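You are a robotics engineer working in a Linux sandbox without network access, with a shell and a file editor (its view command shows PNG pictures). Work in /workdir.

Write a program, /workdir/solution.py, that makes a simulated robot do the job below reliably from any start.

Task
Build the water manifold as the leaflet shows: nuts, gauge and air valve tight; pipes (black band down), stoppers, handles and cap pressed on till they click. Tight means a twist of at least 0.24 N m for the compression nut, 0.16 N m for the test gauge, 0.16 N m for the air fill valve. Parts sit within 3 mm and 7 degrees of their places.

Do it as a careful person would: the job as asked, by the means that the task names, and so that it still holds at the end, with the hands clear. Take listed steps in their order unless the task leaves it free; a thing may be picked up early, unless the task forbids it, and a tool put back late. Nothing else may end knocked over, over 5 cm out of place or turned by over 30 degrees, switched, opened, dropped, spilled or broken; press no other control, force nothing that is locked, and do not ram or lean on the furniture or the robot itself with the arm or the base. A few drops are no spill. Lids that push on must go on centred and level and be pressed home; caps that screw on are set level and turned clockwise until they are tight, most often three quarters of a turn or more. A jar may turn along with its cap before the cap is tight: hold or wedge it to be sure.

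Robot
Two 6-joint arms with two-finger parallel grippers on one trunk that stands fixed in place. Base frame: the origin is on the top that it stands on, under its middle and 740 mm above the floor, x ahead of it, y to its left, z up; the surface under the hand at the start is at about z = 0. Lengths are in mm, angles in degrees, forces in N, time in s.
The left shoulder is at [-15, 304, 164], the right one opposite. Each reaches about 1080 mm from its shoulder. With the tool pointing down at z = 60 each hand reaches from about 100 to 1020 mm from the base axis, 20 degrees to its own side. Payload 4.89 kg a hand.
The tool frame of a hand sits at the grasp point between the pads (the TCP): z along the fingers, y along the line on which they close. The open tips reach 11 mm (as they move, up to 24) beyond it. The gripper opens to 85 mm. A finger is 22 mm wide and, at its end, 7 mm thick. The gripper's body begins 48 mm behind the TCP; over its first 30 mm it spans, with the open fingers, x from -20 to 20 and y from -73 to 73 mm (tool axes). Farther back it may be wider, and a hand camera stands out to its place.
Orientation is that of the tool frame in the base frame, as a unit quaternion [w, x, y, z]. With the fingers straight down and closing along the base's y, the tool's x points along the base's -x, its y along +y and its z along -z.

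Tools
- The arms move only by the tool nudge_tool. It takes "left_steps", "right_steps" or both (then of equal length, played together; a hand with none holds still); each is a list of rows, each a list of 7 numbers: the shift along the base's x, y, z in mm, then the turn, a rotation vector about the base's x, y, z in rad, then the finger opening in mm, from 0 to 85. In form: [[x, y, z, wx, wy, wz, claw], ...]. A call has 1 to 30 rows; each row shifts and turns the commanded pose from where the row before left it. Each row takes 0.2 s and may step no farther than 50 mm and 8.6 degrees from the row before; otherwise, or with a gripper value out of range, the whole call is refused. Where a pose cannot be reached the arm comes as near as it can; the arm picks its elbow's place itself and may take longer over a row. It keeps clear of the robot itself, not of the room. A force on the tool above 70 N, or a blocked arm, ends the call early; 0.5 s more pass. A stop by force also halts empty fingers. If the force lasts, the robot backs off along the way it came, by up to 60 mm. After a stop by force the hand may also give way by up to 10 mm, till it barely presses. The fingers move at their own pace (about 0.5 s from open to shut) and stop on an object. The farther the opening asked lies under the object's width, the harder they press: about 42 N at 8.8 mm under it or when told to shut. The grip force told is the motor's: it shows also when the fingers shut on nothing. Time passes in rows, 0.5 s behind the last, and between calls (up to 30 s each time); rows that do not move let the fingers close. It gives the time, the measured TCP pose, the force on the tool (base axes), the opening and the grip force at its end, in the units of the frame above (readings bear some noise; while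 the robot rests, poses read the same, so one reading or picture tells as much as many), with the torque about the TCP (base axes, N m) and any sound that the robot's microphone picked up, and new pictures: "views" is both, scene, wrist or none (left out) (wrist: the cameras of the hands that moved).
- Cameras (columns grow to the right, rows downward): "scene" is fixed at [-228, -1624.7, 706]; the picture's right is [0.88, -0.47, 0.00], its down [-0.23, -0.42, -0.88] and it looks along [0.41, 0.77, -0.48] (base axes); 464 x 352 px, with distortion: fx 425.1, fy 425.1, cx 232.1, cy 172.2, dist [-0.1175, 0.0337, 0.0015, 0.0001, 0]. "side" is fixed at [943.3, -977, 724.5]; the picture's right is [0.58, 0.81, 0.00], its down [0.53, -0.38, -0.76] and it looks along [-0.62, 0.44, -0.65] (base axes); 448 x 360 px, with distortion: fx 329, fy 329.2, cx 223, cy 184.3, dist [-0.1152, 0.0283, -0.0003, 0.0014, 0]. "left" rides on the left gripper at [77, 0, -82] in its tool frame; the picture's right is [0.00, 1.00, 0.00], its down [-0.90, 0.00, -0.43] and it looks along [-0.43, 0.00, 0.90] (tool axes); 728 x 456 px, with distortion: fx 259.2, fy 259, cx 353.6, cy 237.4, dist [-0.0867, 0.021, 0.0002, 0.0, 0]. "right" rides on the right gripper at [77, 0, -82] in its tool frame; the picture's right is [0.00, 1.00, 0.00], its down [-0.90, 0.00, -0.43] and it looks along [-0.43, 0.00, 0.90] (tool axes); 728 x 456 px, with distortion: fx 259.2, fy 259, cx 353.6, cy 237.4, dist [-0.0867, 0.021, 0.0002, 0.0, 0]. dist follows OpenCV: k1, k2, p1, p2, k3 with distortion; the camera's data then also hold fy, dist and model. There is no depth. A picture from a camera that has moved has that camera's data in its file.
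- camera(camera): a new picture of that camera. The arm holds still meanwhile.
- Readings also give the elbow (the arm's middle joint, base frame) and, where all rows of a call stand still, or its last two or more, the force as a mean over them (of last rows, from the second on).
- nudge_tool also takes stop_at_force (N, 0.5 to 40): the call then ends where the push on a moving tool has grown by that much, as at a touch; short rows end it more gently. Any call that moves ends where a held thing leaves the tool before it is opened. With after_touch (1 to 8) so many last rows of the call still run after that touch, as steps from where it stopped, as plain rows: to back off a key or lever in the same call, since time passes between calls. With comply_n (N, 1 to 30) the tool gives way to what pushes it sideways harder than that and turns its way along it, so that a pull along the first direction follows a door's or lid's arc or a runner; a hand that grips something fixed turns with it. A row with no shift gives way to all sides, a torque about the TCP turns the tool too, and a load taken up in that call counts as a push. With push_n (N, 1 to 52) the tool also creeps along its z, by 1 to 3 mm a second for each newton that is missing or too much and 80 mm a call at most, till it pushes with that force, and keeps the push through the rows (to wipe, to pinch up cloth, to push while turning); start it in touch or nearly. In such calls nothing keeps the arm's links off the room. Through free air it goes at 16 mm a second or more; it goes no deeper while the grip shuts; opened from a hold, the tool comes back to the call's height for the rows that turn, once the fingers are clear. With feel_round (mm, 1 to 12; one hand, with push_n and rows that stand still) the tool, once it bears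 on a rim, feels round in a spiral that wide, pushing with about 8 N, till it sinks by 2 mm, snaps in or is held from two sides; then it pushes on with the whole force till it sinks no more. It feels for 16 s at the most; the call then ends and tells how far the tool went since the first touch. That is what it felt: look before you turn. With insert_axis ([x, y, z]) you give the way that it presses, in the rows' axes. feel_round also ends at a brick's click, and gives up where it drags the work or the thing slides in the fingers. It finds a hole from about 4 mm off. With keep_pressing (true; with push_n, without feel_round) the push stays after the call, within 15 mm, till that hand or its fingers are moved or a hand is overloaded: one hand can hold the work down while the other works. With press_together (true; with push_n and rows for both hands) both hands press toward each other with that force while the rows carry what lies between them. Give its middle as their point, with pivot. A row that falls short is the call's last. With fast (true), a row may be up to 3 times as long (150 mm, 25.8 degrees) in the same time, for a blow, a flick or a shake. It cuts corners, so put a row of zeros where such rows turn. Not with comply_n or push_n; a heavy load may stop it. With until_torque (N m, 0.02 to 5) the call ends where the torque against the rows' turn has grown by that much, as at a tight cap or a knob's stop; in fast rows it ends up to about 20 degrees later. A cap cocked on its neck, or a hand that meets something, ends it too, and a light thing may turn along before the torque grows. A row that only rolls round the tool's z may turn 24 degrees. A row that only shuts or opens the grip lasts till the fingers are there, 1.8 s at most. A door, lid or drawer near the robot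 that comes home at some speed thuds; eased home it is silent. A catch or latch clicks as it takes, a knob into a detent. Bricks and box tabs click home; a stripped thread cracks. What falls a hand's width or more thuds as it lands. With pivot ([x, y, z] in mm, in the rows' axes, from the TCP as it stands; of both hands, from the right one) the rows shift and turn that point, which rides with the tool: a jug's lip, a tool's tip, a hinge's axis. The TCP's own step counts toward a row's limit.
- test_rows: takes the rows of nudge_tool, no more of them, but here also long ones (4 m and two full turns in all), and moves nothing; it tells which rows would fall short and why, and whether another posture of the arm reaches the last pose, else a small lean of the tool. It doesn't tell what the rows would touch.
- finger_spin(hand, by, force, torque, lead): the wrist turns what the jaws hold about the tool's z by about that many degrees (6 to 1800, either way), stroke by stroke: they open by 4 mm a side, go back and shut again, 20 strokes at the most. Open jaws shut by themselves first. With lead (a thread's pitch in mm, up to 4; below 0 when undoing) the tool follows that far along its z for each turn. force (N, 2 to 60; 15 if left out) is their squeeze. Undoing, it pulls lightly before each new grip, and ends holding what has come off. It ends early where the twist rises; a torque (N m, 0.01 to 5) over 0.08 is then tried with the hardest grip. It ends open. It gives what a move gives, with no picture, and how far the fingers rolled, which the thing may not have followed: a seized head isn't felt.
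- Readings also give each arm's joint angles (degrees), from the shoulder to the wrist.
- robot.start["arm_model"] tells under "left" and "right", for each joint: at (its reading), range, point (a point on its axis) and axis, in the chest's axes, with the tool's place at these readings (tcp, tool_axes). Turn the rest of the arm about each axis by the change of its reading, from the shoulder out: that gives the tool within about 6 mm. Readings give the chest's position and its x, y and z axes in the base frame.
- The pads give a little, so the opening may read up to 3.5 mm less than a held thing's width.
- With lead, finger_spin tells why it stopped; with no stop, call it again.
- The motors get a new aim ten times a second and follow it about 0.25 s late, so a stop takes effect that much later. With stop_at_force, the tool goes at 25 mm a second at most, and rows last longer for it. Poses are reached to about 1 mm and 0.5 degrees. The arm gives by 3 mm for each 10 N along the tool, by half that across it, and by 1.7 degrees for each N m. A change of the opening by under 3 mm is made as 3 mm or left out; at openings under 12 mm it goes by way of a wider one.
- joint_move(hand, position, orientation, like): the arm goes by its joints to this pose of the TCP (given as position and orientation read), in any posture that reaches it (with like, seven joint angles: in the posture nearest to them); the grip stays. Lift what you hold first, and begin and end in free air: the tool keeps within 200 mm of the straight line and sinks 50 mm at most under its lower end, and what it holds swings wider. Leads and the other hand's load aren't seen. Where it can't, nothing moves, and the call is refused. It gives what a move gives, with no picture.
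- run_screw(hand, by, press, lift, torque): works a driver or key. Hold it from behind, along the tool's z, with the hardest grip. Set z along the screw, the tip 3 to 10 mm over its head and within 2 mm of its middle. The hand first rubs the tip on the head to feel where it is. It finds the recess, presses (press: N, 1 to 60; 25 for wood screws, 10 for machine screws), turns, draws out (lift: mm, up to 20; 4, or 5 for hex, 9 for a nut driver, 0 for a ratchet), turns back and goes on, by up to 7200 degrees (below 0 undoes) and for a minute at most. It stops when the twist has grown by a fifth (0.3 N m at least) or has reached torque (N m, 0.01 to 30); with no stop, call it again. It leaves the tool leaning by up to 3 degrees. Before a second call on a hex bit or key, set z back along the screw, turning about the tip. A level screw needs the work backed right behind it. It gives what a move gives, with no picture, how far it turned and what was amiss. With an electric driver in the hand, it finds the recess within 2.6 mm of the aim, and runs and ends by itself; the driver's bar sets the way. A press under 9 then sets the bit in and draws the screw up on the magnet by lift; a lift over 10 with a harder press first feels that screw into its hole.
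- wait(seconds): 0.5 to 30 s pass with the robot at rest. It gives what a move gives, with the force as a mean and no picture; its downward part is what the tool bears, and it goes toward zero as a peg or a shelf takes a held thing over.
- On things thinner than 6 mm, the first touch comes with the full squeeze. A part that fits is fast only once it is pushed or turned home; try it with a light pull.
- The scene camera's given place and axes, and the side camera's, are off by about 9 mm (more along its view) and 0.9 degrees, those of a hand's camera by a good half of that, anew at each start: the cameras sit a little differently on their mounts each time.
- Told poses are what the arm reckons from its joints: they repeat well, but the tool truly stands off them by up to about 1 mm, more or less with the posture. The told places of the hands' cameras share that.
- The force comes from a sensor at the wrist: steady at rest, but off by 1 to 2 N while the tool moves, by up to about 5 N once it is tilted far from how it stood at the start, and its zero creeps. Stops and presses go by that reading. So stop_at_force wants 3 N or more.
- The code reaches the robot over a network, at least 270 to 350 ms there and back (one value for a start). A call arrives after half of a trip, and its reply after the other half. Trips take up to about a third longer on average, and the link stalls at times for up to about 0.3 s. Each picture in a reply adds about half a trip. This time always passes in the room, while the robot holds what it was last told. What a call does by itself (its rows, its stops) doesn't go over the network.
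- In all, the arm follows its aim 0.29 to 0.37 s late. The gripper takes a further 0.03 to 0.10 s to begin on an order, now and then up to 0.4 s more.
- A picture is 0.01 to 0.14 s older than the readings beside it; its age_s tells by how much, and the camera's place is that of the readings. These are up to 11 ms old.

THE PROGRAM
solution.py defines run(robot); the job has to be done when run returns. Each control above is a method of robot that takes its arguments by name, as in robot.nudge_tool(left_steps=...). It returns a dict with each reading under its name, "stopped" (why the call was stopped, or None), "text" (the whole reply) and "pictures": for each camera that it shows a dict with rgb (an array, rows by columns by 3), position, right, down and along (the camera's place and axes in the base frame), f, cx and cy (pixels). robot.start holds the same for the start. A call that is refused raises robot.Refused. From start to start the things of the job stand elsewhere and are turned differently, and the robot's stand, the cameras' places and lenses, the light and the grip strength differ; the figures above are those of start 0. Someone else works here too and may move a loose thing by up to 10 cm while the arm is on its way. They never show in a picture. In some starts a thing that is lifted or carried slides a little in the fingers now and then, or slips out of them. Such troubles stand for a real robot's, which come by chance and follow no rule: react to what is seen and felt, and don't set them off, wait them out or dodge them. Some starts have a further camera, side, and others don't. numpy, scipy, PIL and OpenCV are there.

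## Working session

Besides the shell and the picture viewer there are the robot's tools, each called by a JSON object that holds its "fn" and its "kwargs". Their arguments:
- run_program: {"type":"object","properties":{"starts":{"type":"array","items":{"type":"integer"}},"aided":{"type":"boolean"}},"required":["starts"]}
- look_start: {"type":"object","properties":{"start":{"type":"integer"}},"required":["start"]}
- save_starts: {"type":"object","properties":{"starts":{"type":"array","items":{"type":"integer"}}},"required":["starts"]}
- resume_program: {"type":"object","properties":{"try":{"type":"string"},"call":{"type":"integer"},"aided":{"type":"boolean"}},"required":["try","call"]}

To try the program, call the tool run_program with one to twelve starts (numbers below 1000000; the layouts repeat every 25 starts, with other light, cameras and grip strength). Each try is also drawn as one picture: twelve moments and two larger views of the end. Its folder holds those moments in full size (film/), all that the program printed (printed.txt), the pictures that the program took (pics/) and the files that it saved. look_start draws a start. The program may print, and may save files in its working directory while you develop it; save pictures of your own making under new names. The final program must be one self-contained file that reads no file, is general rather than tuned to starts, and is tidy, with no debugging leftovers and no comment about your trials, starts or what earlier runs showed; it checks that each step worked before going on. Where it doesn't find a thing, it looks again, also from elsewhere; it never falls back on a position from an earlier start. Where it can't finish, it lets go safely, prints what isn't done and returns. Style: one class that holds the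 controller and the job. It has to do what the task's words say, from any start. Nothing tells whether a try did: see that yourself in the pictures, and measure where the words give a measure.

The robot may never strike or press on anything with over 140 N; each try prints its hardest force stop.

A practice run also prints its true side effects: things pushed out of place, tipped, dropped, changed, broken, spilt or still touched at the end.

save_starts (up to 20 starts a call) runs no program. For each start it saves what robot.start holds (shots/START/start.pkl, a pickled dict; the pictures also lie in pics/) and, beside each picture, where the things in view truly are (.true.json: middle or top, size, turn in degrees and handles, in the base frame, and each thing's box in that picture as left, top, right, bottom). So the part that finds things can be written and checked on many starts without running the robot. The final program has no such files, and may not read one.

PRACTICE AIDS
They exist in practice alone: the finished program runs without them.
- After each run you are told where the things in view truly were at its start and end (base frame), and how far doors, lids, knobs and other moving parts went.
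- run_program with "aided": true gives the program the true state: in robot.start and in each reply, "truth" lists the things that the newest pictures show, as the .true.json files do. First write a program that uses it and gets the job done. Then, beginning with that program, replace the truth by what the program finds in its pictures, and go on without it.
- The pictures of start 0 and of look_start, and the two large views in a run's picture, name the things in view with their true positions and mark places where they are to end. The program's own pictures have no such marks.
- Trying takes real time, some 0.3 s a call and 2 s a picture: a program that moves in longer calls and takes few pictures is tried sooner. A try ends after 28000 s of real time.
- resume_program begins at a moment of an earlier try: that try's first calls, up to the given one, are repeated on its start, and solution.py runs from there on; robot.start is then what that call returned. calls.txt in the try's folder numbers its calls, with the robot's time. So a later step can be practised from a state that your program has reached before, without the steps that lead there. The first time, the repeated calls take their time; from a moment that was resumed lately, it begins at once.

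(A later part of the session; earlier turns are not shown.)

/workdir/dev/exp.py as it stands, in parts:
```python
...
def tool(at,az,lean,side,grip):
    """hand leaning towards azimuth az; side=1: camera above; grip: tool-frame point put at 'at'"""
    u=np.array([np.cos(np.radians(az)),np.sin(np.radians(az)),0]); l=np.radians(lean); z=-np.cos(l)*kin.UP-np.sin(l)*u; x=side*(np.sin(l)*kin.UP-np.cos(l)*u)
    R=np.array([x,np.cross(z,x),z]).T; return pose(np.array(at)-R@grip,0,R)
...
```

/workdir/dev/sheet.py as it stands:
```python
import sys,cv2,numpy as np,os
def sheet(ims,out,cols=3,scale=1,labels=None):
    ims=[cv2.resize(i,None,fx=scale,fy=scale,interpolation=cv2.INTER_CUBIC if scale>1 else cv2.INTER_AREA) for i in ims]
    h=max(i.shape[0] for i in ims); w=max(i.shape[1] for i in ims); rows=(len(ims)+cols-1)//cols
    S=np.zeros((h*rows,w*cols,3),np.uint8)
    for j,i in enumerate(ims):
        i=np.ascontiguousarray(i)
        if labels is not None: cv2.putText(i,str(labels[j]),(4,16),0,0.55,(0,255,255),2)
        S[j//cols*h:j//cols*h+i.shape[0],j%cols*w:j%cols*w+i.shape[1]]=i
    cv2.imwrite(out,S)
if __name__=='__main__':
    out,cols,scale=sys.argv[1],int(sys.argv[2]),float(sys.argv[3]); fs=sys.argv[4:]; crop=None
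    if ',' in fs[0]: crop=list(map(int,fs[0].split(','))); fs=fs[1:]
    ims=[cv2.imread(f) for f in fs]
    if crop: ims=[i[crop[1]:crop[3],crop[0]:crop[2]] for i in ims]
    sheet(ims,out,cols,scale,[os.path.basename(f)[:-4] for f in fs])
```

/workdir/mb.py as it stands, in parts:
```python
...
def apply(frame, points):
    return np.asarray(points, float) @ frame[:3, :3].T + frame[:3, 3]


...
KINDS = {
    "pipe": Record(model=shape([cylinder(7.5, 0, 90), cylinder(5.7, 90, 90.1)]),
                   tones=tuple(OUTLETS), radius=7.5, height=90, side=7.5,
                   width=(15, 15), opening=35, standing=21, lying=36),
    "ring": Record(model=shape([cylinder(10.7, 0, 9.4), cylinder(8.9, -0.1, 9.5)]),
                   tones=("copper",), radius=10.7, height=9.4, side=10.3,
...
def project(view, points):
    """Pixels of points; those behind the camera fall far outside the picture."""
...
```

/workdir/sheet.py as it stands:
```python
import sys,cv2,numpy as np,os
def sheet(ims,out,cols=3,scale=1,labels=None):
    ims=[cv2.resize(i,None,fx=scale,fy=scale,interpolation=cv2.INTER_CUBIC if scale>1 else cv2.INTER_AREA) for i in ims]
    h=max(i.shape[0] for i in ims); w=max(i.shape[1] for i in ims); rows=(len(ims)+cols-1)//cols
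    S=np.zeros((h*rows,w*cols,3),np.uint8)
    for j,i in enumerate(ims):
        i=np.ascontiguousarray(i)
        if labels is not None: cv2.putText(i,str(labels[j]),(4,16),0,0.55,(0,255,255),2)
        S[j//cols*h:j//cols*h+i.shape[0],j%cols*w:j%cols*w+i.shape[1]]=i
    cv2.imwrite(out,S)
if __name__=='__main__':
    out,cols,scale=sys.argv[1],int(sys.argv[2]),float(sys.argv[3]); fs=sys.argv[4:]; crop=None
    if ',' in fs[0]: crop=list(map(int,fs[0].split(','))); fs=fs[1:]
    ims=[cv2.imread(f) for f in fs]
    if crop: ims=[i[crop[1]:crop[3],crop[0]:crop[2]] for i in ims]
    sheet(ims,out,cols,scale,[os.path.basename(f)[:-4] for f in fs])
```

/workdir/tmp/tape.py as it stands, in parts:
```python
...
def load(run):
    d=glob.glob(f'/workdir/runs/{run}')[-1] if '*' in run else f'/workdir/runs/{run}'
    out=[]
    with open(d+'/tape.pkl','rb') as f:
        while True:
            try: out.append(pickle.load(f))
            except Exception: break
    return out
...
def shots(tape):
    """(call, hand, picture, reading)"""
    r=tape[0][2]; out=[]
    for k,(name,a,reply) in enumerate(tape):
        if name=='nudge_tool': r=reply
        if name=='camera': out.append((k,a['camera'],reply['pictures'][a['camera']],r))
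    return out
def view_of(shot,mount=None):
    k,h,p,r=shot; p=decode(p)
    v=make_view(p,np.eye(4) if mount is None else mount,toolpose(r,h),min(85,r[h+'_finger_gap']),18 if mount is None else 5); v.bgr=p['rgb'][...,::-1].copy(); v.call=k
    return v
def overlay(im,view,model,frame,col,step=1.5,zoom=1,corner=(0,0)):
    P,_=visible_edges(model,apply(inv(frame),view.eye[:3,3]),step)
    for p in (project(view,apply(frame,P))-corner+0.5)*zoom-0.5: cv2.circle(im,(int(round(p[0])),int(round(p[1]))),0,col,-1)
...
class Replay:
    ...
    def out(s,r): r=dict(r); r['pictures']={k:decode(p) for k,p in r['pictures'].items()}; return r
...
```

```bash
cd /workdir/tmp; cat lb.py; cat ls.py; cat tape.py; ls ../runs | tail -30
```

```text
import sys,re
from ls import blocks
run,name=sys.argv[1],sys.argv[2]; a=int(sys.argv[3]) if len(sys.argv)>3 else 0; b=int(sys.argv[4]) if len(sys.argv)>4 else 999
L,B=blocks(f'/workdir/runs/{run}/log.txt' if '_' in run else __import__('glob').glob(f'/workdir/runs/*_start{run}')[-1]+'/log.txt')
for k in B:
    if k['name']==name:
        out=[]
        for l in k['lines']:
            if l.startswith(('> track','< track','> search','< search = True','> measure','< measure = True','> take','> best_plan','< complete','> see_m','< see_manifold = True','> stroke_plan','> lead_home','> insert','> complete','> bring','< take = True','< put_down')): continue
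            l=re.sub(r' cpu [\d.]+','',l); l=re.sub(r'mount .*','',l); l=l.replace('stop_at_force','saf').replace('until_torque','ut').replace('feel_round','feel').replace('push_n','push').replace('  ',' ').replace(', ',' ').replace(' -> ',' ').replace('yaw ','y').replace('tilt ','t').replace('gap ','')
            out.append(l[:175])
        print('\n'.join(out[a:b]))
import sys,re,glob
def blocks(path):
    L=open(path).read().split('\n'); out=[]; cur=None; t=0
    for i,l in enumerate(L):
        m=re.match(r'\s+#(\d+) t(\d+)',l)
        if m: t=int(m.group(2)); c=int(m.group(1))
        if l.startswith('> complete('): cur=dict(name=l[11:-1],t0=t,lines=[],i=i+1); out.append(cur)
        if cur: cur['lines'].append(l); cur['t1']=t
    return L,out
if __name__=='__main__':
  for d in sorted(glob.glob(f'/workdir/runs/{sys.argv[1]}*')):
    L,B=blocks(d+'/log.txt'); s=[]
    for b in B:
        T='\n'.join(b['lines']); fl=''
        for k,p in (('T','< take = False'),('S','> put_down'),('I','< insert = False'),('L','< lead_home = False'),('B','< bring = None'),('P','> press_home'),('p','< press_home = False'),('G','< tighten = False'),('M','< see_manifold = False'),('N','< best_plan = None'),('R','REACH'),('k','> park'),('F','force on the tool'),('m','< measure = False')):
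            n=T.count(p)
            if n: fl+=k+(str(n) if n>1 else '')
        n=b['name'].split(); s.append(f"{n[0][0] if len(n)>1 else ''}{n[-1][:2]}:{b['t1']-b['t0']}{fl}")
    print(d[-12:],' '.join(s),[l[:90] for l in L if l.startswith(('Stopped','Could'))])
import sys,pickle,time,glob; sys.path[:0]=['/workdir']
import numpy as np,cv2
from mb import *
from sheet import sheet
def load(run):
    d=glob.glob(f'/workdir/runs/{run}')[-1] if '*' in run else f'/workdir/runs/{run}'
    out=[]
    with open(d+'/tape.pkl','rb') as f:
        while True:
            try: out.append(pickle.load(f))
            except Exception: break
    return out
def decode(p): return {**p,'rgb':cv2.imdecode(p['rgb'],-1)}
def toolpose(r,h): o=r[h+'_orientation']; return pose(r[h+'_position'],0,Rotation.from_quat([*o[1:],o[0]]).as_matrix())
def shots(tape):
    """(call, hand, picture, reading)"""
    r=tape[0][2]; out=[]
    for k,(name,a,reply) in enumerate(tape):
        if name=='nudge_tool': r=reply
        if name=='camera': out.append((k,a['camera'],reply['pictures'][a['camera']],r))
    return out
def view_of(shot,mount=None):
    k,h,p,r=shot; p=decode(p)
    v=make_view(p,np.eye(4) if mount is None else mount,toolpose(r,h),min(85,r[h+'_finger_gap']),18 if mount is None else 5); v.bgr=p['rgb'][...,::-1].copy(); v.call=k
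    return v
def overlay(im,view,model,frame,col,step=1.5,zoom=1,corner=(0,0)):
    P,_=visible_edges(model,apply(inv(frame),view.eye[:3,3]),step)
    for p in (project(view,apply(frame,P))-corner+0.5)*zoom-0.5: cv2.circle(im,(int(round(p[0])),int(round(p[1]))),0,col,-1)
def text(im,s,u,col=(255,255,255),sc=0.4): cv2.putText(im,s,(int(u[0]),int(u[1])),0,sc,col,1,cv2.LINE_AA)
def state(run,name='end.pkl'): return Record(**pickle.load(open(f'/workdir/runs/{run}/{name}','rb')))
f=lambda M:None if M is None else np.round([*M[:2,3],heading(M[:,0])],1)
class Replay:
    replay=True
    class Refused(Exception): pass
    def __init__(s,run): s.tape=load(run); s.k=0; s.start=s.out(s.tape[0][2])
    def out(s,r): r=dict(r); r['pictures']={k:decode(p) for k,p in r['pictures'].items()}; return r
    def next(s,name,a):
        s.k+=1
        if s.k>=len(s.tape): raise SystemExit('tape ends')
        n,b,r=s.tape[s.k]
        if n!=name: raise SystemExit(f'diverged at {s.k}')
        return s.out(r)
    def nudge_tool(s,**a): return s.next('nudge_tool',a)
    def camera(s,**a): return s.next('camera',a)
import json,os
def pic_views(run,mount=None):
    d=f'/workdir/runs/{run}/pics/'; out=[]
    cam=None
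    for fn in sorted(glob.glob(d+'*_right.json')):
        p=json.load(open(fn)); p['rgb']=cv2.imread(fn[:-4]+'png')[...,::-1].copy()
        a,_,b=np.linalg.svd(np.array([p[k] for k in('right','down','along')]).T); told=pose(p['position'],0,a@b)
        if cam is None:
            s=np.sin(np.radians(25.46)); c=np.cos(np.radians(25.46))
            cam=pose([77,0,-82],0,np.array([[0,1,0],[-c,0,-s],[-s,0,c]]).T); continue
        v=make_view(p,np.eye(4) if mount is None else mount,told@inv(cam),85,18 if mount is None else 5); v.bgr=p['rgb'][...,::-1].copy(); v.call=int(os.path.basename(fn)[:3]); out.append(v)
    return out
009_start51
009_start76
010_start200
010_start202
010_start203
010_start204
010_start205
010_start207
010_start209
010_start218
011_start201
011_start206
011_start208
011_start209
011_start210
011_start211
011_start213
011_start215
011_start216
011_start221
011_start222
011_start224
012_start212
012_start214
012_start217
012_start219
012_start220
012_start223
012_start226
012_start227
```

```bash
cd /workdir/tmp; OMP_NUM_THREADS=1 python3 lb.py 212 "white nut" | cut -c1-190
```

```text
< best_plan = plan right direct=True cost=1.1 w=(31.3 34) brass nut standing [ 323.5 -551.8] dir 1 r145 s1.32 tool [323.6 -551.9 30.3] y-210 t2
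  #108 t260 r 12r g28 [321.3 -550.8 90.2] y-210 t2 28.5 F [-0.2 0.5 0.2] Tz 0.0
  #109 t261 r 1r g47 [321.3 -550.8 90.1] y-210 t2 47.5 F [0.0 0.3 -0.1] Tz 0.0
  #110 picture
 measured brass nut standing [ 323.8 -552.2] dir -2 r176 s1.41
  #111 t263 r 1r g47 [322.4 -551.4 80.5] y-210 t2 47.5 F [0.3 0.5 0.4] Tz -0.01
  #112 t267 r 11r g47 saf=8 [323.3 -552.0 30.6] y-210 t2 47.2 F [0.4 1.1 0.9] Tz -0.03
  #113 t269 r 1r g0 [323.3 -551.9 30.6] y-210 t2 32.8 F [0.6 1.5 0.5] Tz -0.04
  #114 t270 r 2r g0 [323.6 -552.4 55.9] y-210 t2 32.8 F [0.4 0.7 -0.6] Tz -0.01
  #115 t275 r 19r g0 [240.1 -140.6 234.2] y-60 t2 32.8 F [0.6 0.8 -0.7] Tz -0.01
  #116 picture
 manifold [227.6 -139.3 0.0 y-90.0] 
  #117 t278 r 1r g0 [240.3 -140.5 195.0] y-60 t2 32.8 F [0.5 0.6 -0.8] Tz -0.02
  #118 t279 r 1r g0 [240.6 -139.6 194.7] y-60 t2 32.8 F [0.2 0.5 -0.3] Tz -0.01
< bring = [240.4 -139.9 188.6 y120.0]
  #119 t282 r 9r g0 saf=4 [240.5 -139.7 179.1] y-60 t2 32.8 F [0.3 1.2 -0.5] Tz 0.0
  #120 t286 r 14r g0 saf=8 [240.1 -139.4 112.9] y-60 t2 32.8 F [0.4 1.3 -0.5] Tz 0.02
< lead_home = True
  #121 t287 r 1r g41 [240.0 -139.4 112.9] y-60 t2 41.5 F [0.4 1.4 0.2] Tz 0.03
  #122 t289 r 3r g41 [240.0 -139.5 233.3] y-60 t2 41.5 F [0.5 1.1 -0.1] Tz 0.0
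< insert = True
> tighten(white nut)
< stroke_plan = strokes right t52 centre 360.0 sweep 30
  #123 t293 r 10r g40 [314.7 -139.5 141.2] y-0 t52 41.5 F [-0.2 -0.4 -0.1] Tz -0.03
  #124 picture
 manifold [226.9 -138.9 0.0 y-90.0] 
  #125 t295 r 1r g40 [298.2 -138.9 128.1] y-0 t52 41.5 F [-0.1 0.0 -0.4] Tz 0.02
  #126 t299 r 13r g40 saf=8 [251.9 -138.7 92.2] y-0 t52 41.5 F [0.3 0.2 0.1] Tz 0.04
  #127 t301 r 2r g40 [251.5 -135.7 92.4] y15 t52 41.5 F [-0.3 -0.8 -0.5] Tz -0.09
  #128 t303 r 1r g26 [251.5 -136.0 92.5] y15 t52 33.5 F [-1.4 -4.5 0.2] Tz -0.03
  #129 t305 r 4r g26 ut=0.22 [251.7 -142.1 92.2] y-15 t52 33.5 F [-0.2 -1.7 -0.4] Tz 0.1
  #130 t306 r 1r g40 [251.9 -141.0 92.2] y-15 t52 39.5 F [0.3 0.3 -0.1] Tz 0.05
  #131 t308 r 4r g40 [251.7 -135.9 92.2] y15 t52 39.5 F [-0.5 -0.9 -0.3] Tz -0.1
  #132 t310 r 1r g26 [251.7 -136.1 92.3] y15 t52 33.5 F [-0.9 -4.3 0.6] Tz -0.06
  #133 t312 r 4r g26 ut=0.22 [251.6 -142.4 92.2] y-15 t52 33.5 F [0.1 -2.5 0.0] Tz 0.11
  #134 t314 r 1r g40 [251.8 -141.2 92.2] y-15 t52 39.5 F [0.2 0.2 -0.8] Tz 0.03
  #135 t315 r 4r g40 [251.5 -135.3 92.3] y15 t52 39.5 F [-0.8 -0.5 -0.8] Tz -0.05
  #136 t318 r 1r g26 [251.8 -135.9 92.3] y15 t52 31.2 F [1.7 -2.0 -0.1] Tz -0.05
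  #137 t320 r 4r g26 ut=0.22 [252.0 -142.2 92.2] y-15 t52 31.2 F [2.5 -1.7 0.0] Tz 0.11
  #138 t321 r 1r g40 [250.9 -141.9 92.1] y-15 t52 40.8 F [0.7 0.5 -0.6] Tz 0.11
  #139 t323 r 4r g40 [251.9 -135.8 92.1] y15 t52 40.8 F [0.1 -0.4 -0.2] Tz -0.07
  #140 t324 r 1r g26 [251.9 -136.1 92.2] y15 t52 33.5 F [2.5 -2.0 -0.3] Tz -0.06
  #141 t326 r 4r g26 ut=0.22 [251.8 -142.1 91.9] y-15 t52 33.5 F [0.9 -2.8 -0.8] Tz 0.11
  #142 t328 r 1r g40 [251.8 -142.1 91.9] y-15 t52 40.5 F [0.7 0.1 -0.8] Tz 0.05
  #143 t330 r 4r g40 [251.7 -135.1 91.7] y15 t52 40.5 F [-0.4 -0.2 0.4] Tz -0.02
  #144 t332 r 1r g26 [252.1 -135.8 91.8] y15 t52 33.5 F [1.8 -1.4 -0.1] Tz 0.03
  #145 t334 r 4r g26 ut=0.22 [252.1 -141.9 91.7] y-15 t52 33.5 F [3.1 -3.5 -0.6] Tz 0.15
  #146 t336 r 1r g40 [252.1 -141.9 91.6] y-15 t52 39.5 F [0.2 0.4 -0.4] Tz 0.09
  #147 t338 r 4r g40 [251.8 -135.6 91.9] y15 t52 39.5 F [-0.4 -0.3 0.0] Tz -0.02
  #148 t340 r 1r g26 [251.9 -135.8 92.0] y15 t52 31.5 F [2.6 -1.8 0.1] Tz 0.03
  #149 t342 r 4r g26 ut=0.22 [252.1 -142.2 91.8] y-15 t52 31.5 F [1.4 -2.1 -0.4] Tz 0.18
  #150 t343 r 1r g40 [251.4 -141.6 91.9] y-15 t52 40.0 F [0.7 0.6 -0.7] Tz 0.1
  #151 t345 r 4r g40 [252.1 -135.5 91.8] y15 t52 40.0 F [-0.2 -0.3 -0.7] Tz -0.05
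  #152 t347 r 1r g26 [252.1 -136.0 91.9] y15 t52 33.5 F [2.5 -2.6 -0.6] Tz -0.04
  #153 t350 r 4r g26 ut=0.22 [251.9 -142.0 91.7] y-15 t52 33.5 F [1.0 -0.1 -0.7] Tz 0.06 STOP stopped in row 4 (right hand): the torque grew by the a
  #154 t351 r 1r g40 [251.9 -142.0 91.7] y-15 t52 40.5 F [0.8 0.4 -0.5] Tz 0.1
  #155 t353 r 4r g40 [252.2 -135.5 91.8] y15 t52 40.5 F [0.4 -0.1 -0.3] Tz -0.02
  #156 t355 r 1r g0 [252.2 -135.6 91.9] y15 t52 33.5 F [1.0 -1.1 0.1] Tz -0.04
  #157 t361 r 25r g0 ut=0.75 [252.0 -142.1 91.8] y-15 t52 33.5 F [0.0 -0.5 -0.4] Tz 0.09
  #158 t362 r 1r g40 [252.0 -142.1 91.8] y-15 t52 40.0 F [0.2 0.2 -0.4] Tz 0.04
  #159 t364 r 4r g40 [252.3 -135.3 91.9] y15 t52 40.0 F [0.0 -0.6 -0.6] Tz -0.06
  #160 t366 r 1r g26 [252.3 -135.6 91.9] y15 t52 31.5 F [0.0 -0.5 -0.3] Tz -0.06
  #161 t368 r 4r g26 ut=0.22 [252.3 -142.0 91.6] y-15 t52 31.5 F [0.7 0.4 -0.2] Tz 0.12
  #162 t370 r 1r g40 [252.3 -142.0 91.6] y-15 t52 40.0 F [0.2 0.4 -0.4] Tz 0.07
  #163 t372 r 4r g40 [252.2 -135.8 91.7] y15 t52 40.0 F [-0.2 -0.4 -0.1] Tz -0.05
  #164 t374 r 1r g26 [252.2 -135.9 91.8] y15 t52 33.5 F [0.2 -0.3 -0.6] Tz -0.06
  #165 t376 r 4r g26 ut=0.22 [252.2 -142.2 91.6] y-15 t52 33.5 F [0.7 0.4 -1.2] Tz 0.12
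  #166 t377 r 1r g40 [252.2 -142.2 91.6] y-15 t52 40.5 F [0.4 0.5 -1.0] Tz 0.08
  #167 t379 r 4r g40 [252.3 -135.8 91.6] y15 t52 40.5 F [-0.1 -0.1 -0.4] Tz -0.03
  #168 t382 r 1r g26 [252.4 -135.9 91.6] y15 t52 33.5 F [0.0 0.4 -0.1] Tz 0.03
  #169 t383 r 4r g26 ut=0.22 [252.2 -142.0 91.7] y-15 t52 33.5 F [0.9 -0.3 -0.5] Tz 0.21
  #170 t385 r 1r g40 [252.2 -142.0 91.6] y-15 t52 40.0 F [0.8 0.8 -0.4] Tz 0.12
  #171 t387 r 4r g40 [252.5 -135.7 91.9] y15 t52 40.0 F [-0.2 -0.1 -0.8] Tz -0.03
  #172 t389 r 1r g26 [252.5 -135.7 92.0] y15 t52 31.5 F [-0.4 -0.3 -0.5] Tz -0.05
  #173 t391 r 4r g26 ut=0.22 [252.3 -142.3 91.8] y-15 t52 31.5 F [1.0 0.0 -0.7] Tz 0.1
  #174 t392 r 1r g40 [252.3 -142.3 91.7] y-15 t52 40.0 F [0.9 0.2 -0.6] Tz 0.09
  #175 t394 r 4r g40 [252.1 -135.7 91.9] y15 t52 40.0 F [-0.4 -0.6 -0.5] Tz -0.06
  #176 t396 r 1r g26 [252.1 -135.9 92.0] y15 t52 33.5 F [-0.3 -0.7 -0.4] Tz -0.04
  #177 t398 r 4r g26 ut=0.22 [252.0 -142.5 91.9] y-15 t52 33.5 F [-0.1 -0.2 -0.6] Tz 0.14
  #178 t399 r 1r g40 [252.0 -142.5 91.9] y-15 t52 40.5 F [0.4 0.6 -0.9] Tz 0.1
  #179 t401 r 4r g40 [252.4 -135.3 91.6] y15 t52 40.5 F [0.1 -0.1 -0.7] Tz -0.02
  #180 t403 r 1r g26 [252.4 -135.6 91.7] y15 t52 33.5 F [0.1 -1.0 -0.6] Tz -0.06
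  #181 t405 r 4r g26 ut=0.22 [252.3 -142.2 91.7] y-15 t52 33.5 F [0.6 1.3 -1.1] Tz 0.12
  #182 t406 r 1r g40 [252.3 -142.2 91.6] y-15 t52 40.0 F [0.2 0.9 -1.1] Tz 0.12
  #183 t408 r 4r g40 [252.4 -135.7 91.7] y15 t52 40.0 F [-0.6 -0.1 -0.6] Tz -0.02
  #184 t410 r 1r g26 [252.4 -135.9 91.7] y15 t52 32.0 F [-0.1 -0.2 -0.5] Tz -0.05
  #185 t412 r 4r g26 ut=0.22 [252.4 -142.2 91.3] y-15 t52 31.5 F [2.0 2.3 -0.6] Tz 0.04
  #186 t414 r 1r g40 [252.4 -142.2 91.3] y-15 t52 40.0 F [1.0 0.4 -0.5] Tz 0.08
  #187 t416 r 4r g40 [252.3 -135.6 91.4] y15 t52 40.0 F [0.0 -0.5 -0.8] Tz -0.07
  #188 t418 r 1r g26 [252.1 -135.9 91.5] y15 t52 33.2 F [-0.1 -0.3 -0.6] Tz -0.03
  #189 t420 r 4r g26 ut=0.22 [252.1 -142.0 91.4] y-15 t52 33.2 F [1.7 2.4 -0.4] Tz 0.16
  #190 t421 r 1r g40 [252.1 -142.0 91.3] y-15 t52 40.5 F [0.6 0.7 -0.4] Tz 0.13
  #191 t423 r 4r g40 [252.1 -135.9 91.6] y15 t52 40.5 F [0.0 -0.1 -0.2] Tz -0.02
  #192 t425 r 1r g26 [252.1 -136.1 91.8] y15 t52 34.0 F [-0.2 -0.1 0.0] Tz -0.01
  #193 t427 r 4r g26 ut=0.22 [252.0 -142.2 91.7] y-15 t52 34.0 F [0.8 -1.0 -1.0] Tz 0.05
  #194 t429 r 1r g40 [252.0 -142.1 91.7] y-15 t52 40.0 F [0.6 0.0 -0.9] Tz 0.04
  #195 t431 r 4r g40 [252.1 -135.6 91.8] y15 t52 40.0 F [0.2 -0.5 -0.6] Tz -0.07
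  #196 t433 r 1r g26 [252.3 -136.0 91.9] y15 t52 32.0 F [-0.2 -0.5 -0.4] Tz -0.05
  #197 t435 r 4r g26 ut=0.22 [252.3 -142.2 91.5] y-15 t52 32.0 F [1.3 1.4 -0.7] Tz 0.14
  #198 t437 r 1r g40 [252.3 -142.2 91.5] y-15 t52 40.5 F [0.6 0.8 -0.6] Tz 0.13
  #199 t439 r 4r g40 [252.1 -135.7 91.8] y15 t52 40.5 F [-0.2 -0.6 -0.8] Tz -0.07
  #200 t441 r 1r g26 [252.1 -136.1 91.8] y15 t52 33.2 F [0.0 -0.5 -1.0] Tz -0.04
  #201 t443 r 4r g26 ut=0.22 [251.8 -142.0 91.6] y-15 t52 33.2 F [0.9 -1.2 -0.5] Tz 0.08
  #202 t444 r 1r g40 [251.8 -141.9 91.5] y-15 t52 40.5 F [1.3 0.3 -0.2] Tz 0.09
  #203 t446 r 4r g40 [252.2 -135.2 91.4] y15 t52 40.5 F [0.2 -0.5 -0.6] Tz -0.08
  #204 t448 r 1r g26 [252.3 -135.8 91.7] y15 t52 34.0 F [-0.1 -1.2 -0.4] Tz -0.1
  #205 t450 r 4r g26 ut=0.22 [252.2 -142.5 91.3] y-15 t52 34.0 F [1.3 1.5 -0.3] Tz 0.12 STOP stopped in row 4 (right hand): the torque grew by the a
  #206 t452 r 1r g40 [252.3 -142.5 91.3] y-15 t52 40.0 F [1.1 0.9 -0.3] Tz 0.13
  #207 t454 r 4r g40 [252.8 -135.3 91.4] y15 t52 40.0 F [0.0 0.1 -0.2] Tz -0.01
  #208 t455 r 1r g0 [253.6 -135.8 91.6] y15 t52 31.5 F [2.8 -1.1 -0.5] Tz 0.01
  #209 t462 r 25r g0 ut=0.75 [253.7 -142.5 91.5] y-15 t52 31.5 F [3.8 -1.9 -0.8] Tz 0.09
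  #210 t463 r 1r g40 [252.7 -142.0 91.3] y-15 t52 40.8 F [0.8 0.0 -0.4] Tz 0.03
  #211 t465 r 4r g40 [252.6 -135.1 91.4] y15 t52 40.8 F [-0.3 -0.8 -0.5] Tz -0.09
  #212 t466 r 1r g26 [252.6 -135.8 91.6] y15 t52 33.2 F [-0.1 -0.4 -0.1] Tz 0.0
  #213 t468 r 4r g26 ut=0.22 [252.8 -142.2 91.4] y-15 t52 33.2 F [1.5 1.1 -0.9] Tz 0.06
  #214 t470 r 1r g40 [252.8 -142.2 91.3] y-15 t52 40.5 F [0.9 0.4 -0.9] Tz 0.08
  #215 t472 r 4r g40 [252.7 -135.4 91.3] y15 t52 40.5 F [0.0 -0.4 0.4] Tz -0.02
  #216 t474 r 1r g26 [252.5 -135.6 91.4] y15 t52 33.5 F [-0.5 -3.6 0.8] Tz -0.02
  #217 t476 r 4r g26 ut=0.22 [252.5 -142.0 91.5] y-15 t52 33.5 F [0.8 -0.7 -0.4] Tz 0.11
  #218 t477 r 1r g40 [252.5 -141.9 91.4] y-15 t52 40.0 F [1.0 0.4 -0.3] Tz 0.08
  #219 t479 r 4r g40 [252.2 -135.5 91.5] y15 t52 40.0 F [0.0 -0.4 -0.3] Tz -0.06
  #220 t481 r 1r g26 [252.6 -135.6 91.6] y15 t52 31.5 F [0.3 -0.7 -0.1] Tz -0.09
  #221 t483 r 4r g26 ut=0.22 [252.7 -142.1 91.3] y-15 t52 31.5 F [2.1 1.4 -0.8] Tz 0.12
  #222 t485 r 1r g40 [252.7 -142.1 91.2] y-15 t52 40.0 F [1.0 0.6 -0.9] Tz 0.09
  #223 t486 r 4r g40 [252.5 -134.7 91.5] y15 t52 40.0 F [-0.6 -0.4 -0.1] Tz -0.04
  #224 t489 r 1r g26 [252.5 -135.4 91.6] y15 t52 33.2 F [-0.4 -0.4 -0.5] Tz -0.06
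  #225 t490 r 4r g26 ut=0.22 [252.4 -142.0 91.5] y-15 t52 33.2 F [1.3 0.5 -0.8] Tz 0.1
  #226 t492 r 1r g40 [252.4 -142.0 91.4] y-15 t52 40.5 F [0.8 -0.1 -0.9] Tz 0.03
  #227 t494 r 4r g40 [252.9 -135.0 91.5] y15 t52 40.5 F [0.4 -1.0 -0.4] Tz -0.14
  #228 t495 r 1r g26 [253.0 -135.5 91.6] y15 t52 34.0 F [0.3 -1.2 -0.4] Tz -0.1
  #229 t497 r 4r g26 ut=0.22 [252.8 -142.1 91.5] y-15 t52 34.0 F [1.9 1.7 -1.2] Tz 0.06
  #230 t499 r 1r g40 [252.9 -142.1 91.5] y-15 t52 40.0 F [0.9 -0.1 -0.8] Tz 0.04
  #231 t501 r 4r g40 [252.8 -135.3 91.7] y15 t52 40.0 F [0.0 -0.7 -0.6] Tz -0.09
  #232 t503 r 1r g26 [253.2 -135.4 91.7] y15 t52 31.5 F [2.6 -2.5 -0.4] Tz -0.07
  #233 t505 r 4r g26 ut=0.22 [253.3 -142.0 91.3] y-15 t52 31.5 F [4.8 -0.4 -0.2] Tz 0.08
  #234 t506 r 1r g40 [252.2 -141.5 91.3] y-15 t52 40.0 F [0.7 0.2 -0.7] Tz 0.06
  #235 t508 r 4r g40 [252.9 -135.2 91.4] y15 t52 40.0 F [-0.6 -0.2 -0.3] Tz -0.03
  #236 t510 r 1r g26 [252.9 -135.4 91.4] y15 t52 33.5 F [-0.2 -0.4 -0.1] Tz -0.03
  #237 t512 r 4r g26 ut=0.22 [253.1 -142.0 91.4] y-15 t52 33.5 F [1.7 2.4 -0.3] Tz 0.06
  #238 t513 r 1r g40 [253.1 -142.0 91.4] y-15 t52 40.5 F [0.9 0.5 -0.5] Tz 0.09
  #239 t515 r 4r g40 [252.8 -135.3 91.1] y15 t52 40.5 F [0.1 -0.5 -1.0] Tz -0.08
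  #240 t517 r 1r g26 [252.8 -135.6 91.2] y15 t52 34.0 F [3.1 -2.7 -1.0] Tz -0.09
  #241 t519 r 4r g26 ut=0.22 [252.8 -142.3 91.0] y-15 t52 34.0 F [1.6 0.3 -0.7] Tz 0.01
  #242 t521 r 1r g40 [252.7 -142.5 90.9] y-15 t52 40.0 F [0.5 0.1 -0.5] Tz 0.03
  #243 t522 r 4r g40 [253.1 -135.3 91.7] y15 t52 40.0 F [-0.6 -1.0 -0.8] Tz -0.11
  #244 t525 r 1r g26 [253.3 -135.6 91.9] y15 t52 32.0 F [3.0 -3.0 -0.2] Tz -0.13
  #245 t527 r 4r g26 ut=0.22 [253.1 -141.9 91.8] y-15 t52 31.5 F [2.0 -0.2 0.0] Tz 0.07 STOP stopped in row 4 (right hand): the torque grew by the a
  #246 t528 r 1r g40 [253.1 -141.9 91.8] y-15 t52 40.0 F [1.1 0.2 -0.2] Tz 0.09
  #247 t530 r 4r g40 [252.9 -135.1 91.9] y15 t52 40.0 F [0.4 -0.5 -0.2] Tz -0.08
  #248 t532 r 1r g0 [252.8 -135.6 92.1] y15 t52 33.2 F [0.2 -3.1 0.9] Tz -0.06
  #249 t538 r 25r g0 ut=0.75 [252.8 -141.8 92.0] y-15 t52 33.2 F [0.9 -0.3 -0.8] Tz 0.13
  #250 t539 r 1r g40 [252.8 -141.8 91.9] y-15 t52 40.5 F [1.0 0.3 -0.6] Tz 0.1
  #251 t541 r 4r g40 [252.5 -134.7 91.7] y15 t52 40.5 F [-0.6 -0.6 -0.6] Tz -0.05
  #252 t543 r 1r g26 [252.7 -135.3 92.0] y15 t52 34.0 F [-1.2 -3.6 0.3] Tz -0.01
  #253 t545 r 4r g26 ut=0.22 [252.6 -141.5 91.6] y-15 t52 34.0 F [0.5 -2.3 -0.5] Tz 0.13
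  #254 t546 r 1r g40 [252.6 -141.5 91.6] y-15 t52 40.0 F [0.7 0.4 -0.9] Tz 0.09
  #255 t548 r 4r g40 [252.6 -134.5 91.6] y15 t52 40.0 F [0.4 -0.6 -0.4] Tz -0.09
  #256 t550 r 1r g26 [253.0 -135.2 91.9] y15 t52 32.0 F [0.4 -0.5 -0.1] Tz -0.11
  #257 t552 r 4r g26 ut=0.22 [253.3 -141.7 91.7] y-15 t52 31.5 F [0.8 -0.3 -1.1] Tz 0.1
  #258 t554 r 1r g40 [253.3 -141.7 91.6] y-15 t52 40.0 F [0.5 -0.1 -0.9] Tz 0.03
  #259 t556 r 4r g40 [253.1 -134.3 92.0] y15 t52 40.0 F [0.1 -0.4 -0.3] Tz -0.06
  #260 t558 r 1r g26 [253.4 -135.2 91.9] y15 t52 33.5 F [1.9 -2.4 -0.7] Tz -0.04
  #261 t560 r 4r g26 ut=0.22 [253.4 -141.6 91.8] y-15 t52 33.5 F [0.6 -0.5 -1.1] Tz 0.05
  #262 t562 r 1r g40 [253.4 -141.6 91.7] y-15 t52 40.5 F [0.0 0.0 -0.8] Tz 0.02
  #263 t564 r 4r g40 [253.2 -134.5 91.7] y15 t52 40.5 F [0.7 -0.6 -0.4] Tz -0.12
  #264 t566 r 1r g26 [253.2 -134.9 91.8] y15 t52 34.0 F [2.6 -2.5 -0.4] Tz -0.08
  #265 t568 r 4r g26 ut=0.22 [253.3 -141.6 91.7] y-15 t52 34.0 F [0.5 -1.2 0.4] Tz 0.14
  #266 t570 r 1r g40 [253.3 -141.6 91.6] y-15 t52 40.0 F [0.3 0.7 -0.8] Tz 0.1
  #267 t572 r 4r g40 [253.0 -134.6 91.8] y15 t52 40.0 F [0.0 -0.4 -0.7] Tz -0.04
  #268 t574 r 1r g26 [253.3 -135.1 91.8] y15 t52 32.0 F [2.6 -2.0 -0.4] Tz -0.06
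  #269 t576 r 4r g26 ut=0.22 [253.1 -141.6 91.7] y-15 t52 31.5 F [1.5 0.2 -0.6] Tz 0.1
  #270 t578 r 1r g40 [253.1 -141.6 91.7] y-15 t52 40.0 F [0.8 0.5 -0.5] Tz 0.1
  #271 t580 r 4r g40 [252.9 -134.9 91.8] y15 t52 40.0 F [-0.5 -0.3 -0.8] Tz -0.02
  #272 t581 r 1r g26 [253.0 -135.2 91.9] y15 t52 33.5 F [-1.0 -3.4 -0.3] Tz 0.02
  #273 t583 r 4r g26 ut=0.22 [253.1 -141.4 91.5] y-15 t52 33.5 F [0.8 -0.4 -0.8] Tz 0.11
  #274 t584 r 1r g40 [253.1 -141.4 91.5] y-15 t52 40.5 F [0.6 0.2 -0.8] Tz 0.05
  #275 t586 r 4r g40 [252.7 -134.6 92.0] y15 t52 40.5 F [0.1 -1.1 -0.9] Tz -0.15
  #276 t588 r 1r g26 [252.9 -135.1 92.1] y15 t52 33.5 F [-0.5 -3.5 -0.2] Tz -0.07
  #277 t590 r 4r g26 ut=0.22 [252.9 -141.4 92.1] y-15 t52 33.5 F [0.7 -0.8 -0.4] Tz 0.02
  #278 t592 r 1r g40 [252.9 -141.5 92.1] y-15 t52 40.0 F [0.6 0.1 -0.8] Tz 0.05
  #279 t594 r 4r g40 [252.6 -134.2 91.8] y15 t52 40.0 F [-0.5 -0.9 -1.0] Tz -0.08
  #280 t596 r 1r g26 [252.8 -134.9 91.9] y15 t52 32.0 F [-0.5 -0.7 -0.4] Tz -0.1
  #281 t598 r 4r g26 ut=0.22 [252.9 -141.6 91.7] y-15 t52 31.5 F [1.2 0.2 -0.6] Tz 0.03
  #282 t599 r 1r g40 [252.9 -141.6 91.6] y-15 t52 40.0 F [0.8 0.2 -0.4] Tz 0.05
  #283 t601 r 4r g40 [252.7 -134.6 91.9] y15 t52 40.0 F [-0.5 -0.6 -0.3] Tz -0.04
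  #284 t603 r 1r g26 [252.7 -135.1 92.0] y15 t52 33.5 F [-1.3 -4.1 0.1] Tz 0.0
  #285 t605 r 4r g26 ut=0.22 [252.8 -141.4 91.8] y-15 t52 33.5 F [0.7 0.6 -1.0] Tz 0.14
  #286 t607 r 1r g40 [252.8 -141.4 91.7] y-15 t52 40.5 F [0.4 0.4 -1.3] Tz 0.06
  #287 t609 r 4r g40 [252.5 -134.3 91.7] y15 t52 40.5 F [0.1 -0.4 -0.8] Tz -0.04
  #288 t611 r 1r g26 [252.7 -134.8 92.0] y15 t52 34.0 F [-0.5 -4.1 -0.5] Tz -0.08
  #289 t613 r 4r g26 ut=0.22 [252.8 -141.3 91.8] y-15 t52 34.0 F [0.4 -0.5 0.6] Tz 0.04
  #290 t615 r 1r g40 [252.8 -141.3 91.8] y-15 t52 40.0 F [-0.4 -0.3 -1.1] Tz -0.02
  #291 t617 r 4r g40 [252.8 -134.5 91.6] y15 t52 40.0 F [-0.3 -1.2 -0.5] Tz -0.16
  #292 t619 r 1r g26 [252.9 -134.9 91.7] y15 t52 31.5 F [2.4 -2.8 -0.4] Tz -0.12
  #293 t621 r 4r g26 ut=0.22 [253.2 -141.3 91.7] y-15 t52 31.5 F [1.1 0.4 -1.5] Tz 0.06
  #294 t622 r 1r g40 [253.3 -141.3 91.7] y-15 t52 40.0 F [0.7 0.0 -1.5] Tz 0.04
  #295 t624 r 4r g40 [252.4 -134.4 92.0] y15 t52 40.0 F [0.0 -0.3 -0.8] Tz -0.04
  #296 t627 r 1r g26 [252.3 -134.9 91.9] y15 t52 33.2 F [-0.1 -3.7 -0.1] Tz -0.06
  #297 t629 r 4r g26 ut=0.22 [252.5 -141.1 91.8] y-15 t52 33.2 F [0.9 -0.2 -1.0] Tz 0.09
  #298 t631 r 1r g40 [252.6 -141.2 91.7] y-15 t52 40.5 F [0.5 0.2 -1.1] Tz 0.05
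  #299 t632 r 4r g40 [252.1 -134.1 91.6] y15 t52 40.5 F [-0.5 -0.6 -0.6] Tz -0.06
  #300 t634 r 1r g26 [252.4 -134.9 91.8] y15 t52 33.5 F [-0.9 -3.9 0.4] Tz -0.06
  #301 t635 r 4r g26 ut=0.22 [251.9 -137.0 91.7] y5 t52 33.2 F [-1.9 -0.2 1.6] Tz -0.16 STOP stopped in row 3 (right hand): the torque grew by the a
  #302 t637 r 1r g40 [252.9 -137.2 91.8] y6 t52 40.5 F [-0.1 0.0 -0.1] Tz -0.01
  #303 t638 r 2r g40 [252.3 -135.0 91.5] y16 t52 40.5 F [0.0 0.1 -0.4] Tz -0.01
  #304 t640 r 1r g0 [252.5 -134.8 91.7] y16 t52 34.0 F [0.7 -0.2 -0.4] Tz -0.07
  #305 t648 r 25r g0 ut=0.75 [252.8 -140.6 91.7] y-14 t52 31.5 F [0.8 -0.3 -0.6] Tz 0.34
  #306 t649 r 1r g40 [252.8 -140.7 91.7] y-14 t52 40.8 F [0.6 0.0 -0.7] Tz 0.03
  #307 t651 r 4r g40 [252.2 -134.8 91.7] y16 t52 40.8 F [-0.3 -1.0 -0.6] Tz -0.12
  #308 t652 r 1r g0 [252.4 -134.8 91.7] y16 t52 33.5 F [0.8 -1.6 0.6] Tz -0.07
  #309 t654 r 25r g0 ut=0.75 [252.5 -135.1 91.7] y14 t52 33.5 F [-0.6 -0.7 0.1] Tz -0.1 STOP stopped in row 3 (right hand): the torque grew by the a
  #310 t656 r 1r g40 [252.6 -135.1 91.6] y15 t52 39.5 F [-0.9 -0.6 -0.5] Tz -0.06
  #311 t657 r 1r g40 [252.5 -135.1 91.6] y15 t52 39.5 F [-0.7 -0.7 -0.6] Tz -0.08
  #312 t658 r 2r g40 [253.3 -138.0 91.5] y0 t52 39.5 F [-0.2 -0.1 -0.7] Tz 0.0
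  #313 t660 r 2r g40 [314.3 -139.1 140.5] y0 t52 39.5 F [-0.5 -0.9 -1.2] Tz -0.09
< tighten = True
Done: white nut.
```

```bash
cd /workdir/tmp; for r in 223 227 214; do echo == $r; OMP_NUM_THREADS=1 python3 lb.py $r "valve" | cut -c1-150 | tail -n 26; done
```

```text
== 223
  #641 t1435 l 1r g33 [289.4 39.7 88.6] y5 t20 32.9 F [1.5 -1.1 -0.1] Tz -0.01
  #642 t1439 l 15r g33 [288.4 39.1 88.7] y-230 t20 32.9 F [-1.0 -0.4 0.5] Tz 0.13
  #643 t1440 l 1r g18 [288.9 39.5 89.1] y-230 t20 23.6 F [0.5 1.5 1.5] Tz 0.13
  #644 t1444 l 16r g18 ut=0.22 [288.8 39.4 88.7] y5 t20 23.6 F [-4.4 2.8 0.5] Tz 0.0
  #645 t1446 l 1r g33 [288.8 39.5 88.7] y5 t20 32.9 F [1.2 -1.5 0.2] Tz -0.02
  #646 t1450 l 15r g33 [288.9 38.9 89.1] y-230 t20 32.9 F [-0.7 0.0 0.1] Tz 0.11
  #647 t1452 l 1r g18 [289.1 39.4 89.3] y-230 t20 23.6 F [0.5 1.7 0.9] Tz 0.11
  #648 t1456 l 16r g18 ut=0.22 [289.1 39.4 88.6] y5 t21 23.6 F [-4.7 2.1 1.3] Tz -0.02
  #649 t1457 l 1r g33 [289.1 39.5 88.5] y5 t21 32.9 F [1.0 -2.2 0.1] Tz -0.05
  #650 t1462 l 15r g33 [288.7 38.9 89.0] y-230 t20 32.9 F [-0.9 0.3 0.4] Tz 0.11
  #651 t1463 l 1r g18 [289.1 39.3 89.1] y-230 t20 23.6 F [1.3 1.4 1.1] Tz 0.12
  #652 t1467 l 16r g18 ut=0.22 [289.1 39.5 88.5] y5 t21 23.6 F [-4.2 5.3 1.2] Tz -0.01
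  #653 t1469 l 1r g33 [289.1 39.6 88.5] y5 t21 32.9 F [1.6 -1.7 -0.8] Tz -0.04
  #654 t1473 l 15r g33 [288.6 38.9 89.2] y-230 t20 32.9 F [-1.2 -0.5 0.4] Tz 0.15
  #655 t1474 l 1r g18 [289.0 39.4 89.5] y-230 t20 23.6 F [0.5 1.5 0.9] Tz 0.16
  #656 t1478 l 16r g18 ut=0.22 [288.2 39.1 88.9] y27 t20 24.0 F [-1.4 -4.4 -0.4] Tz 0.09 STOP stopped in row 15 (left hand): the torque grew by the a
  #657 t1480 l 1r g33 [289.0 40.0 88.9] y28 t20 32.9 F [0.5 -1.8 -0.1] Tz -0.01
  #658 t1483 l 13r g33 [290.5 36.5 89.5] y-229 t20 32.9 F [-1.3 -0.6 0.9] Tz 0.15
  #659 t1484 l 1r g0 [291.4 37.3 89.1] y-229 t20 25.9 F [1.0 1.1 1.1] Tz 0.49
  #660 t1490 l 30r g0 ut=0.55 [289.6 33.6 91.5] y-253 t21 0.0 F [-0.7 -2.2 0.9] Tz 0.19 STOP stopped in row 21 (left hand): the held thing left the to
  #661 t1492 l 1r g33 [289.6 33.5 91.5] y-253 t21 32.9 F [-1.1 -1.3 0.3] Tz 0.18
  #662 t1493 l 1r g33 [289.6 33.6 91.5] y-253 t21 32.9 F [-0.8 -0.9 0.2] Tz 0.16
  #663 t1495 l 5r g33 [285.7 32.2 91.5] y68 t21 32.9 F [-4.6 -13.7 1.7] Tz 0.29
  #664 t1496 l 2r g33 [300.8 65.3 163.6] y67 t20 32.9 F [-0.1 -1.2 -0.4] Tz 0.09
< tighten = True
Done: valve.
== 227
  #745 t1710 r 1r g33 [303.1 -8.3 88.9] y-6 t20 32.9 F [-0.9 1.1 0.6] Tz 0.11
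  #746 t1715 r 20r g33 [301.8 -8.5 88.9] y-201 t20 32.9 F [-1.8 0.7 -0.7] Tz 0.05
  #747 t1718 r 1r g18 [302.4 -8.2 89.5] y-201 t20 23.5 F [1.6 -0.8 -0.2] Tz 0.05
  #748 t1720 r 21r g18 ut=0.22 [302.1 -8.3 89.4] y-234 t20 23.5 F [-2.0 1.2 0.8] Tz -0.2 STOP stopped in row 6 (right hand): the torque grew by the a
  #749 t1721 r 1r g33 [302.1 -8.3 89.4] y-233 t20 32.9 F [-1.6 1.0 0.5] Tz 0.09
  #750 t1723 r 5r g33 [302.4 -8.6 89.3] y-199 t20 32.9 F [-1.4 1.2 -0.3] Tz 0.05
  #751 t1725 r 1r g0 [302.4 -8.2 89.5] y-199 t20 26.9 F [-1.1 3.7 -0.1] Tz 0.06
  #752 t1732 r 30r g0 ut=0.55 [303.0 -10.0 89.4] y-235 t20 23.5 F [3.0 -3.8 0.9] Tz 0.06
  #753 t1734 r 1r g33 [303.0 -10.1 89.4] y-235 t20 33.6 F [-1.5 0.8 0.2] Tz 0.1
  #754 t1736 r 5r g33 [303.1 -9.3 89.5] y-199 t20 33.6 F [-1.7 1.2 -0.4] Tz 0.03
  #755 t1738 r 1r g18 [303.1 -8.6 89.6] y-199 t20 26.4 F [-0.5 5.1 -0.6] Tz 0.05
  #756 t1740 r 21r g18 ut=0.22 [304.8 -9.0 89.7] y-199 t20 26.4 F [3.9 0.3 -0.6] Tz 0.27 STOP stopped in row 2 (right hand): the torque grew by the a
  #757 t1742 r 1r g33 [305.2 -8.8 89.7] y-198 t20 33.6 F [-2.0 1.1 -0.5] Tz 0.04
  #758 t1743 r 1r g33 [303.0 -8.9 89.7] y-200 t20 33.6 F [-1.7 1.1 -0.4] Tz 0.03
  #759 t1745 r 1r g0 [302.9 -8.7 89.8] y-200 t20 26.9 F [-1.8 2.3 -0.2] Tz 0.06
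  #760 t1753 r 30r g0 ut=0.55 [303.2 -11.8 89.8] y-235 t20 23.3 F [0.2 -10.3 3.2] Tz 0.28
  #761 t1756 r 1r g33 [303.2 -11.9 89.8] y-235 t20 33.6 F [-1.4 1.4 0.0] Tz 0.08
  #762 t1758 r 5r g33 [303.6 -8.6 89.8] y-199 t20 33.6 F [-1.5 0.9 -0.7] Tz 0.07
  #763 t1759 r 1r g0 [304.1 -7.3 90.5] y-199 t20 25.2 F [-0.1 3.9 0.0] Tz 0.12
  #764 t1762 r 30r g0 ut=0.55 [305.6 -10.0 91.4] y-209 t20 0.0 F [-0.6 -0.1 0.7] Tz 0.06 STOP stopped in row 9 (right hand): the held thing left the t
  #765 t1764 r 1r g33 [305.6 -10.0 91.3] y-209 t20 32.9 F [-1.9 1.6 -0.4] Tz 0.06
  #766 t1765 r 1r g33 [305.6 -10.0 91.4] y-209 t20 32.9 F [-1.9 1.3 -0.1] Tz 0.06
  #767 t1768 r 9r g33 [301.4 -14.4 92.4] y78 t21 33.1 F [-4.7 -12.5 6.8] Tz 0.45
  #768 t1769 r 2r g33 [310.1 20.1 163.5] y77 t20 32.9 F [-1.6 0.9 0.7] Tz 0.15
< tighten = True
Done: valve.
== 214
```

```bash
cd /workdir/tmp; cat rp.py; ls held_*; cat ../sheet.py; OMP_NUM_THREADS=1 python3 ls.py 012
```

```text
import sys,pickle,importlib.util,copy
from tape import *
def replay(run):
    spec=importlib.util.spec_from_file_location('S',f'/workdir/runs/{run}/solution.py'); S=importlib.util.module_from_spec(spec); spec.loader.exec_module(S)
    S.LOG=open('/dev/null','w'); out=[]; rob=Replay(run); B=S.ManifoldBuilder
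    orig=B.picture
    def picture(self):
        v=orig(self); l=self.arm.load
        if l: out.append(dict(call=rob.k,kind=l.part.kind,tone=l.part.tone,hold=l.hold.copy(),mount=self.arm.mount.copy(),hand=self.arm.name,manifold=self.manifold.copy()))
        return v
    B.picture=picture
    try: B(S.Spy(rob)).build()
    except BaseException as e: print(run,repr(e))
    pickle.dump(out,open(f'/workdir/tmp/held_{run}.pkl','wb')); print(run,len(out),rob.k,flush=True)
for r in sys.argv[1:]: replay(r)
held_012_start212.pkl
held_012_start217.pkl
held_012_start219.pkl
held_012_start220.pkl
held_012_start223.pkl
held_012_start227.pkl
import sys,cv2,numpy as np,os
def sheet(ims,out,cols=3,scale=1,labels=None):
    ims=[cv2.resize(i,None,fx=scale,fy=scale,interpolation=cv2.INTER_CUBIC if scale>1 else cv2.INTER_AREA) for i in ims]
    h=max(i.shape[0] for i in ims); w=max(i.shape[1] for i in ims); rows=(len(ims)+cols-1)//cols
    S=np.zeros((h*rows,w*cols,3),np.uint8)
    for j,i in enumerate(ims):
        i=np.ascontiguousarray(i)
        if labels is not None: cv2.putText(i,str(labels[j]),(4,16),0,0.55,(0,255,255),2)
        S[j//cols*h:j//cols*h+i.shape[0],j%cols*w:j%cols*w+i.shape[1]]=i
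    cv2.imwrite(out,S)
if __name__=='__main__':
    out,cols,scale=sys.argv[1],int(sys.argv[2]),float(sys.argv[3]); fs=sys.argv[4:]; crop=None
    if ',' in fs[0]: crop=list(map(int,fs[0].split(','))); fs=fs[1:]
    ims=[cv2.imread(f) for f in fs]
    if crop: ims=[i[crop[1]:crop[3],crop[0]:crop[2]] for i in ims]
    sheet(ims,out,cols,scale,[os.path.basename(f)[:-4] for f in fs])
012_start212 wpi:33 rpi:31 bpi:35 wri:33F rri:29 bri:38F wnu:404 rnu:184 bnu:296 wst:40 rst:58PF bst:91SPF wha:39 rha:61PF bha:131S2 va:202SM ca:30 ga:178k []
012_start214 wpi:32 rpi:34 bpi:30 wri:35F rri:26 bri:28 wnu:350 rnu:238 []
012_start217 wpi:31 rpi:29 bpi:28 wri:33F rri:36F bri:35F wnu:494 rnu:401 bnu:485TLFm wst:32 rst:35 bst:759N14k ['Stopped: the blue stopper could not be made fast. Not done: blue stopper, white handle, re']
012_start219 wpi:31 rpi:32 bpi:28 wri:28 rri:31F bri:75SIL2F3 wnu:353 rnu:174 bnu:199 wst:58PF rst:67S bst:60S wha:64S rha:61S bha:73SMF va:179SF ca:28 ga:166k []
012_start220 wpi:31 rpi:35 bpi:32 wri:27 rri:54IBF bri:30 wnu:368 rnu:275 bnu:204 wst:37 rst:65S bst:57S wha:58SF rha:60SF bha:149S2IB va:151 ca:31 ga:180k []
012_start223 wpi:31 rpi:33 bpi:28 wri:35F rri:27 bri:38F wnu:342 rnu:167 bnu:202 wst:28 rst:37 bst:63SIB wha:36 rha:66SRF bha:159T2SR2kF va:157 ca:26 ga:167k []
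012_start226 wpi:33 rpi:30 bpi:341TPpkFm ['Stopped: no blue pipe is to be found. Not done: blue pipe, white ring, red ring, blue ring']
012_start227 wpi:33 rpi:36 bpi:34 wri:28 rri:37F bri:40F wnu:552 rnu:184 bnu:224 wst:40 rst:58PF bst:56PF wha:55S rha:67SF bha:93S2 va:184 ca:31 ga:166k []
```

```bash
cd /workdir/tmp; cat > ho.py <<'E'
from tape import *
def crops(run):
    H=pickle.load(open(f'held_{run}.pkl','rb')); S={s[0]:s for s in shots(load(run))}; out=[]
    for h in H:
        v=view_of(S[h['call']],h['mount']); fr=v.tool@h['hold']; m=KINDS[h['kind']].model
        c=project(v,apply(fr,[0,0,KINDS[h['kind']].height/2])).round().astype(int); R=70 if h['kind']in('pipe','gauge') else 46
        corner=np.clip(c-R,0,[728-2*R,456-2*R]); z=200/(2*R)
        im=cv2.resize(v.bgr[corner[1]:corner[1]+2*R,corner[0]:corner[0]+2*R],(200,200),interpolation=cv2.INTER_CUBIC)
        overlay(im,v,m,fr,(0,255,0),1.0,z,corner); out.append((im,f"{h['call']} {h['kind']}",v,h))
    return out
if __name__=='__main__':
    for r in sys.argv[1:]:
        C=crops('012_start'+r); sheet([c[0] for c in C],f'ho_{r}.png',7,1,[c[1] for c in C])
E
OMP_NUM_THREADS=1 python3 ho.py 219 220 223
```

```text
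(no output)
```

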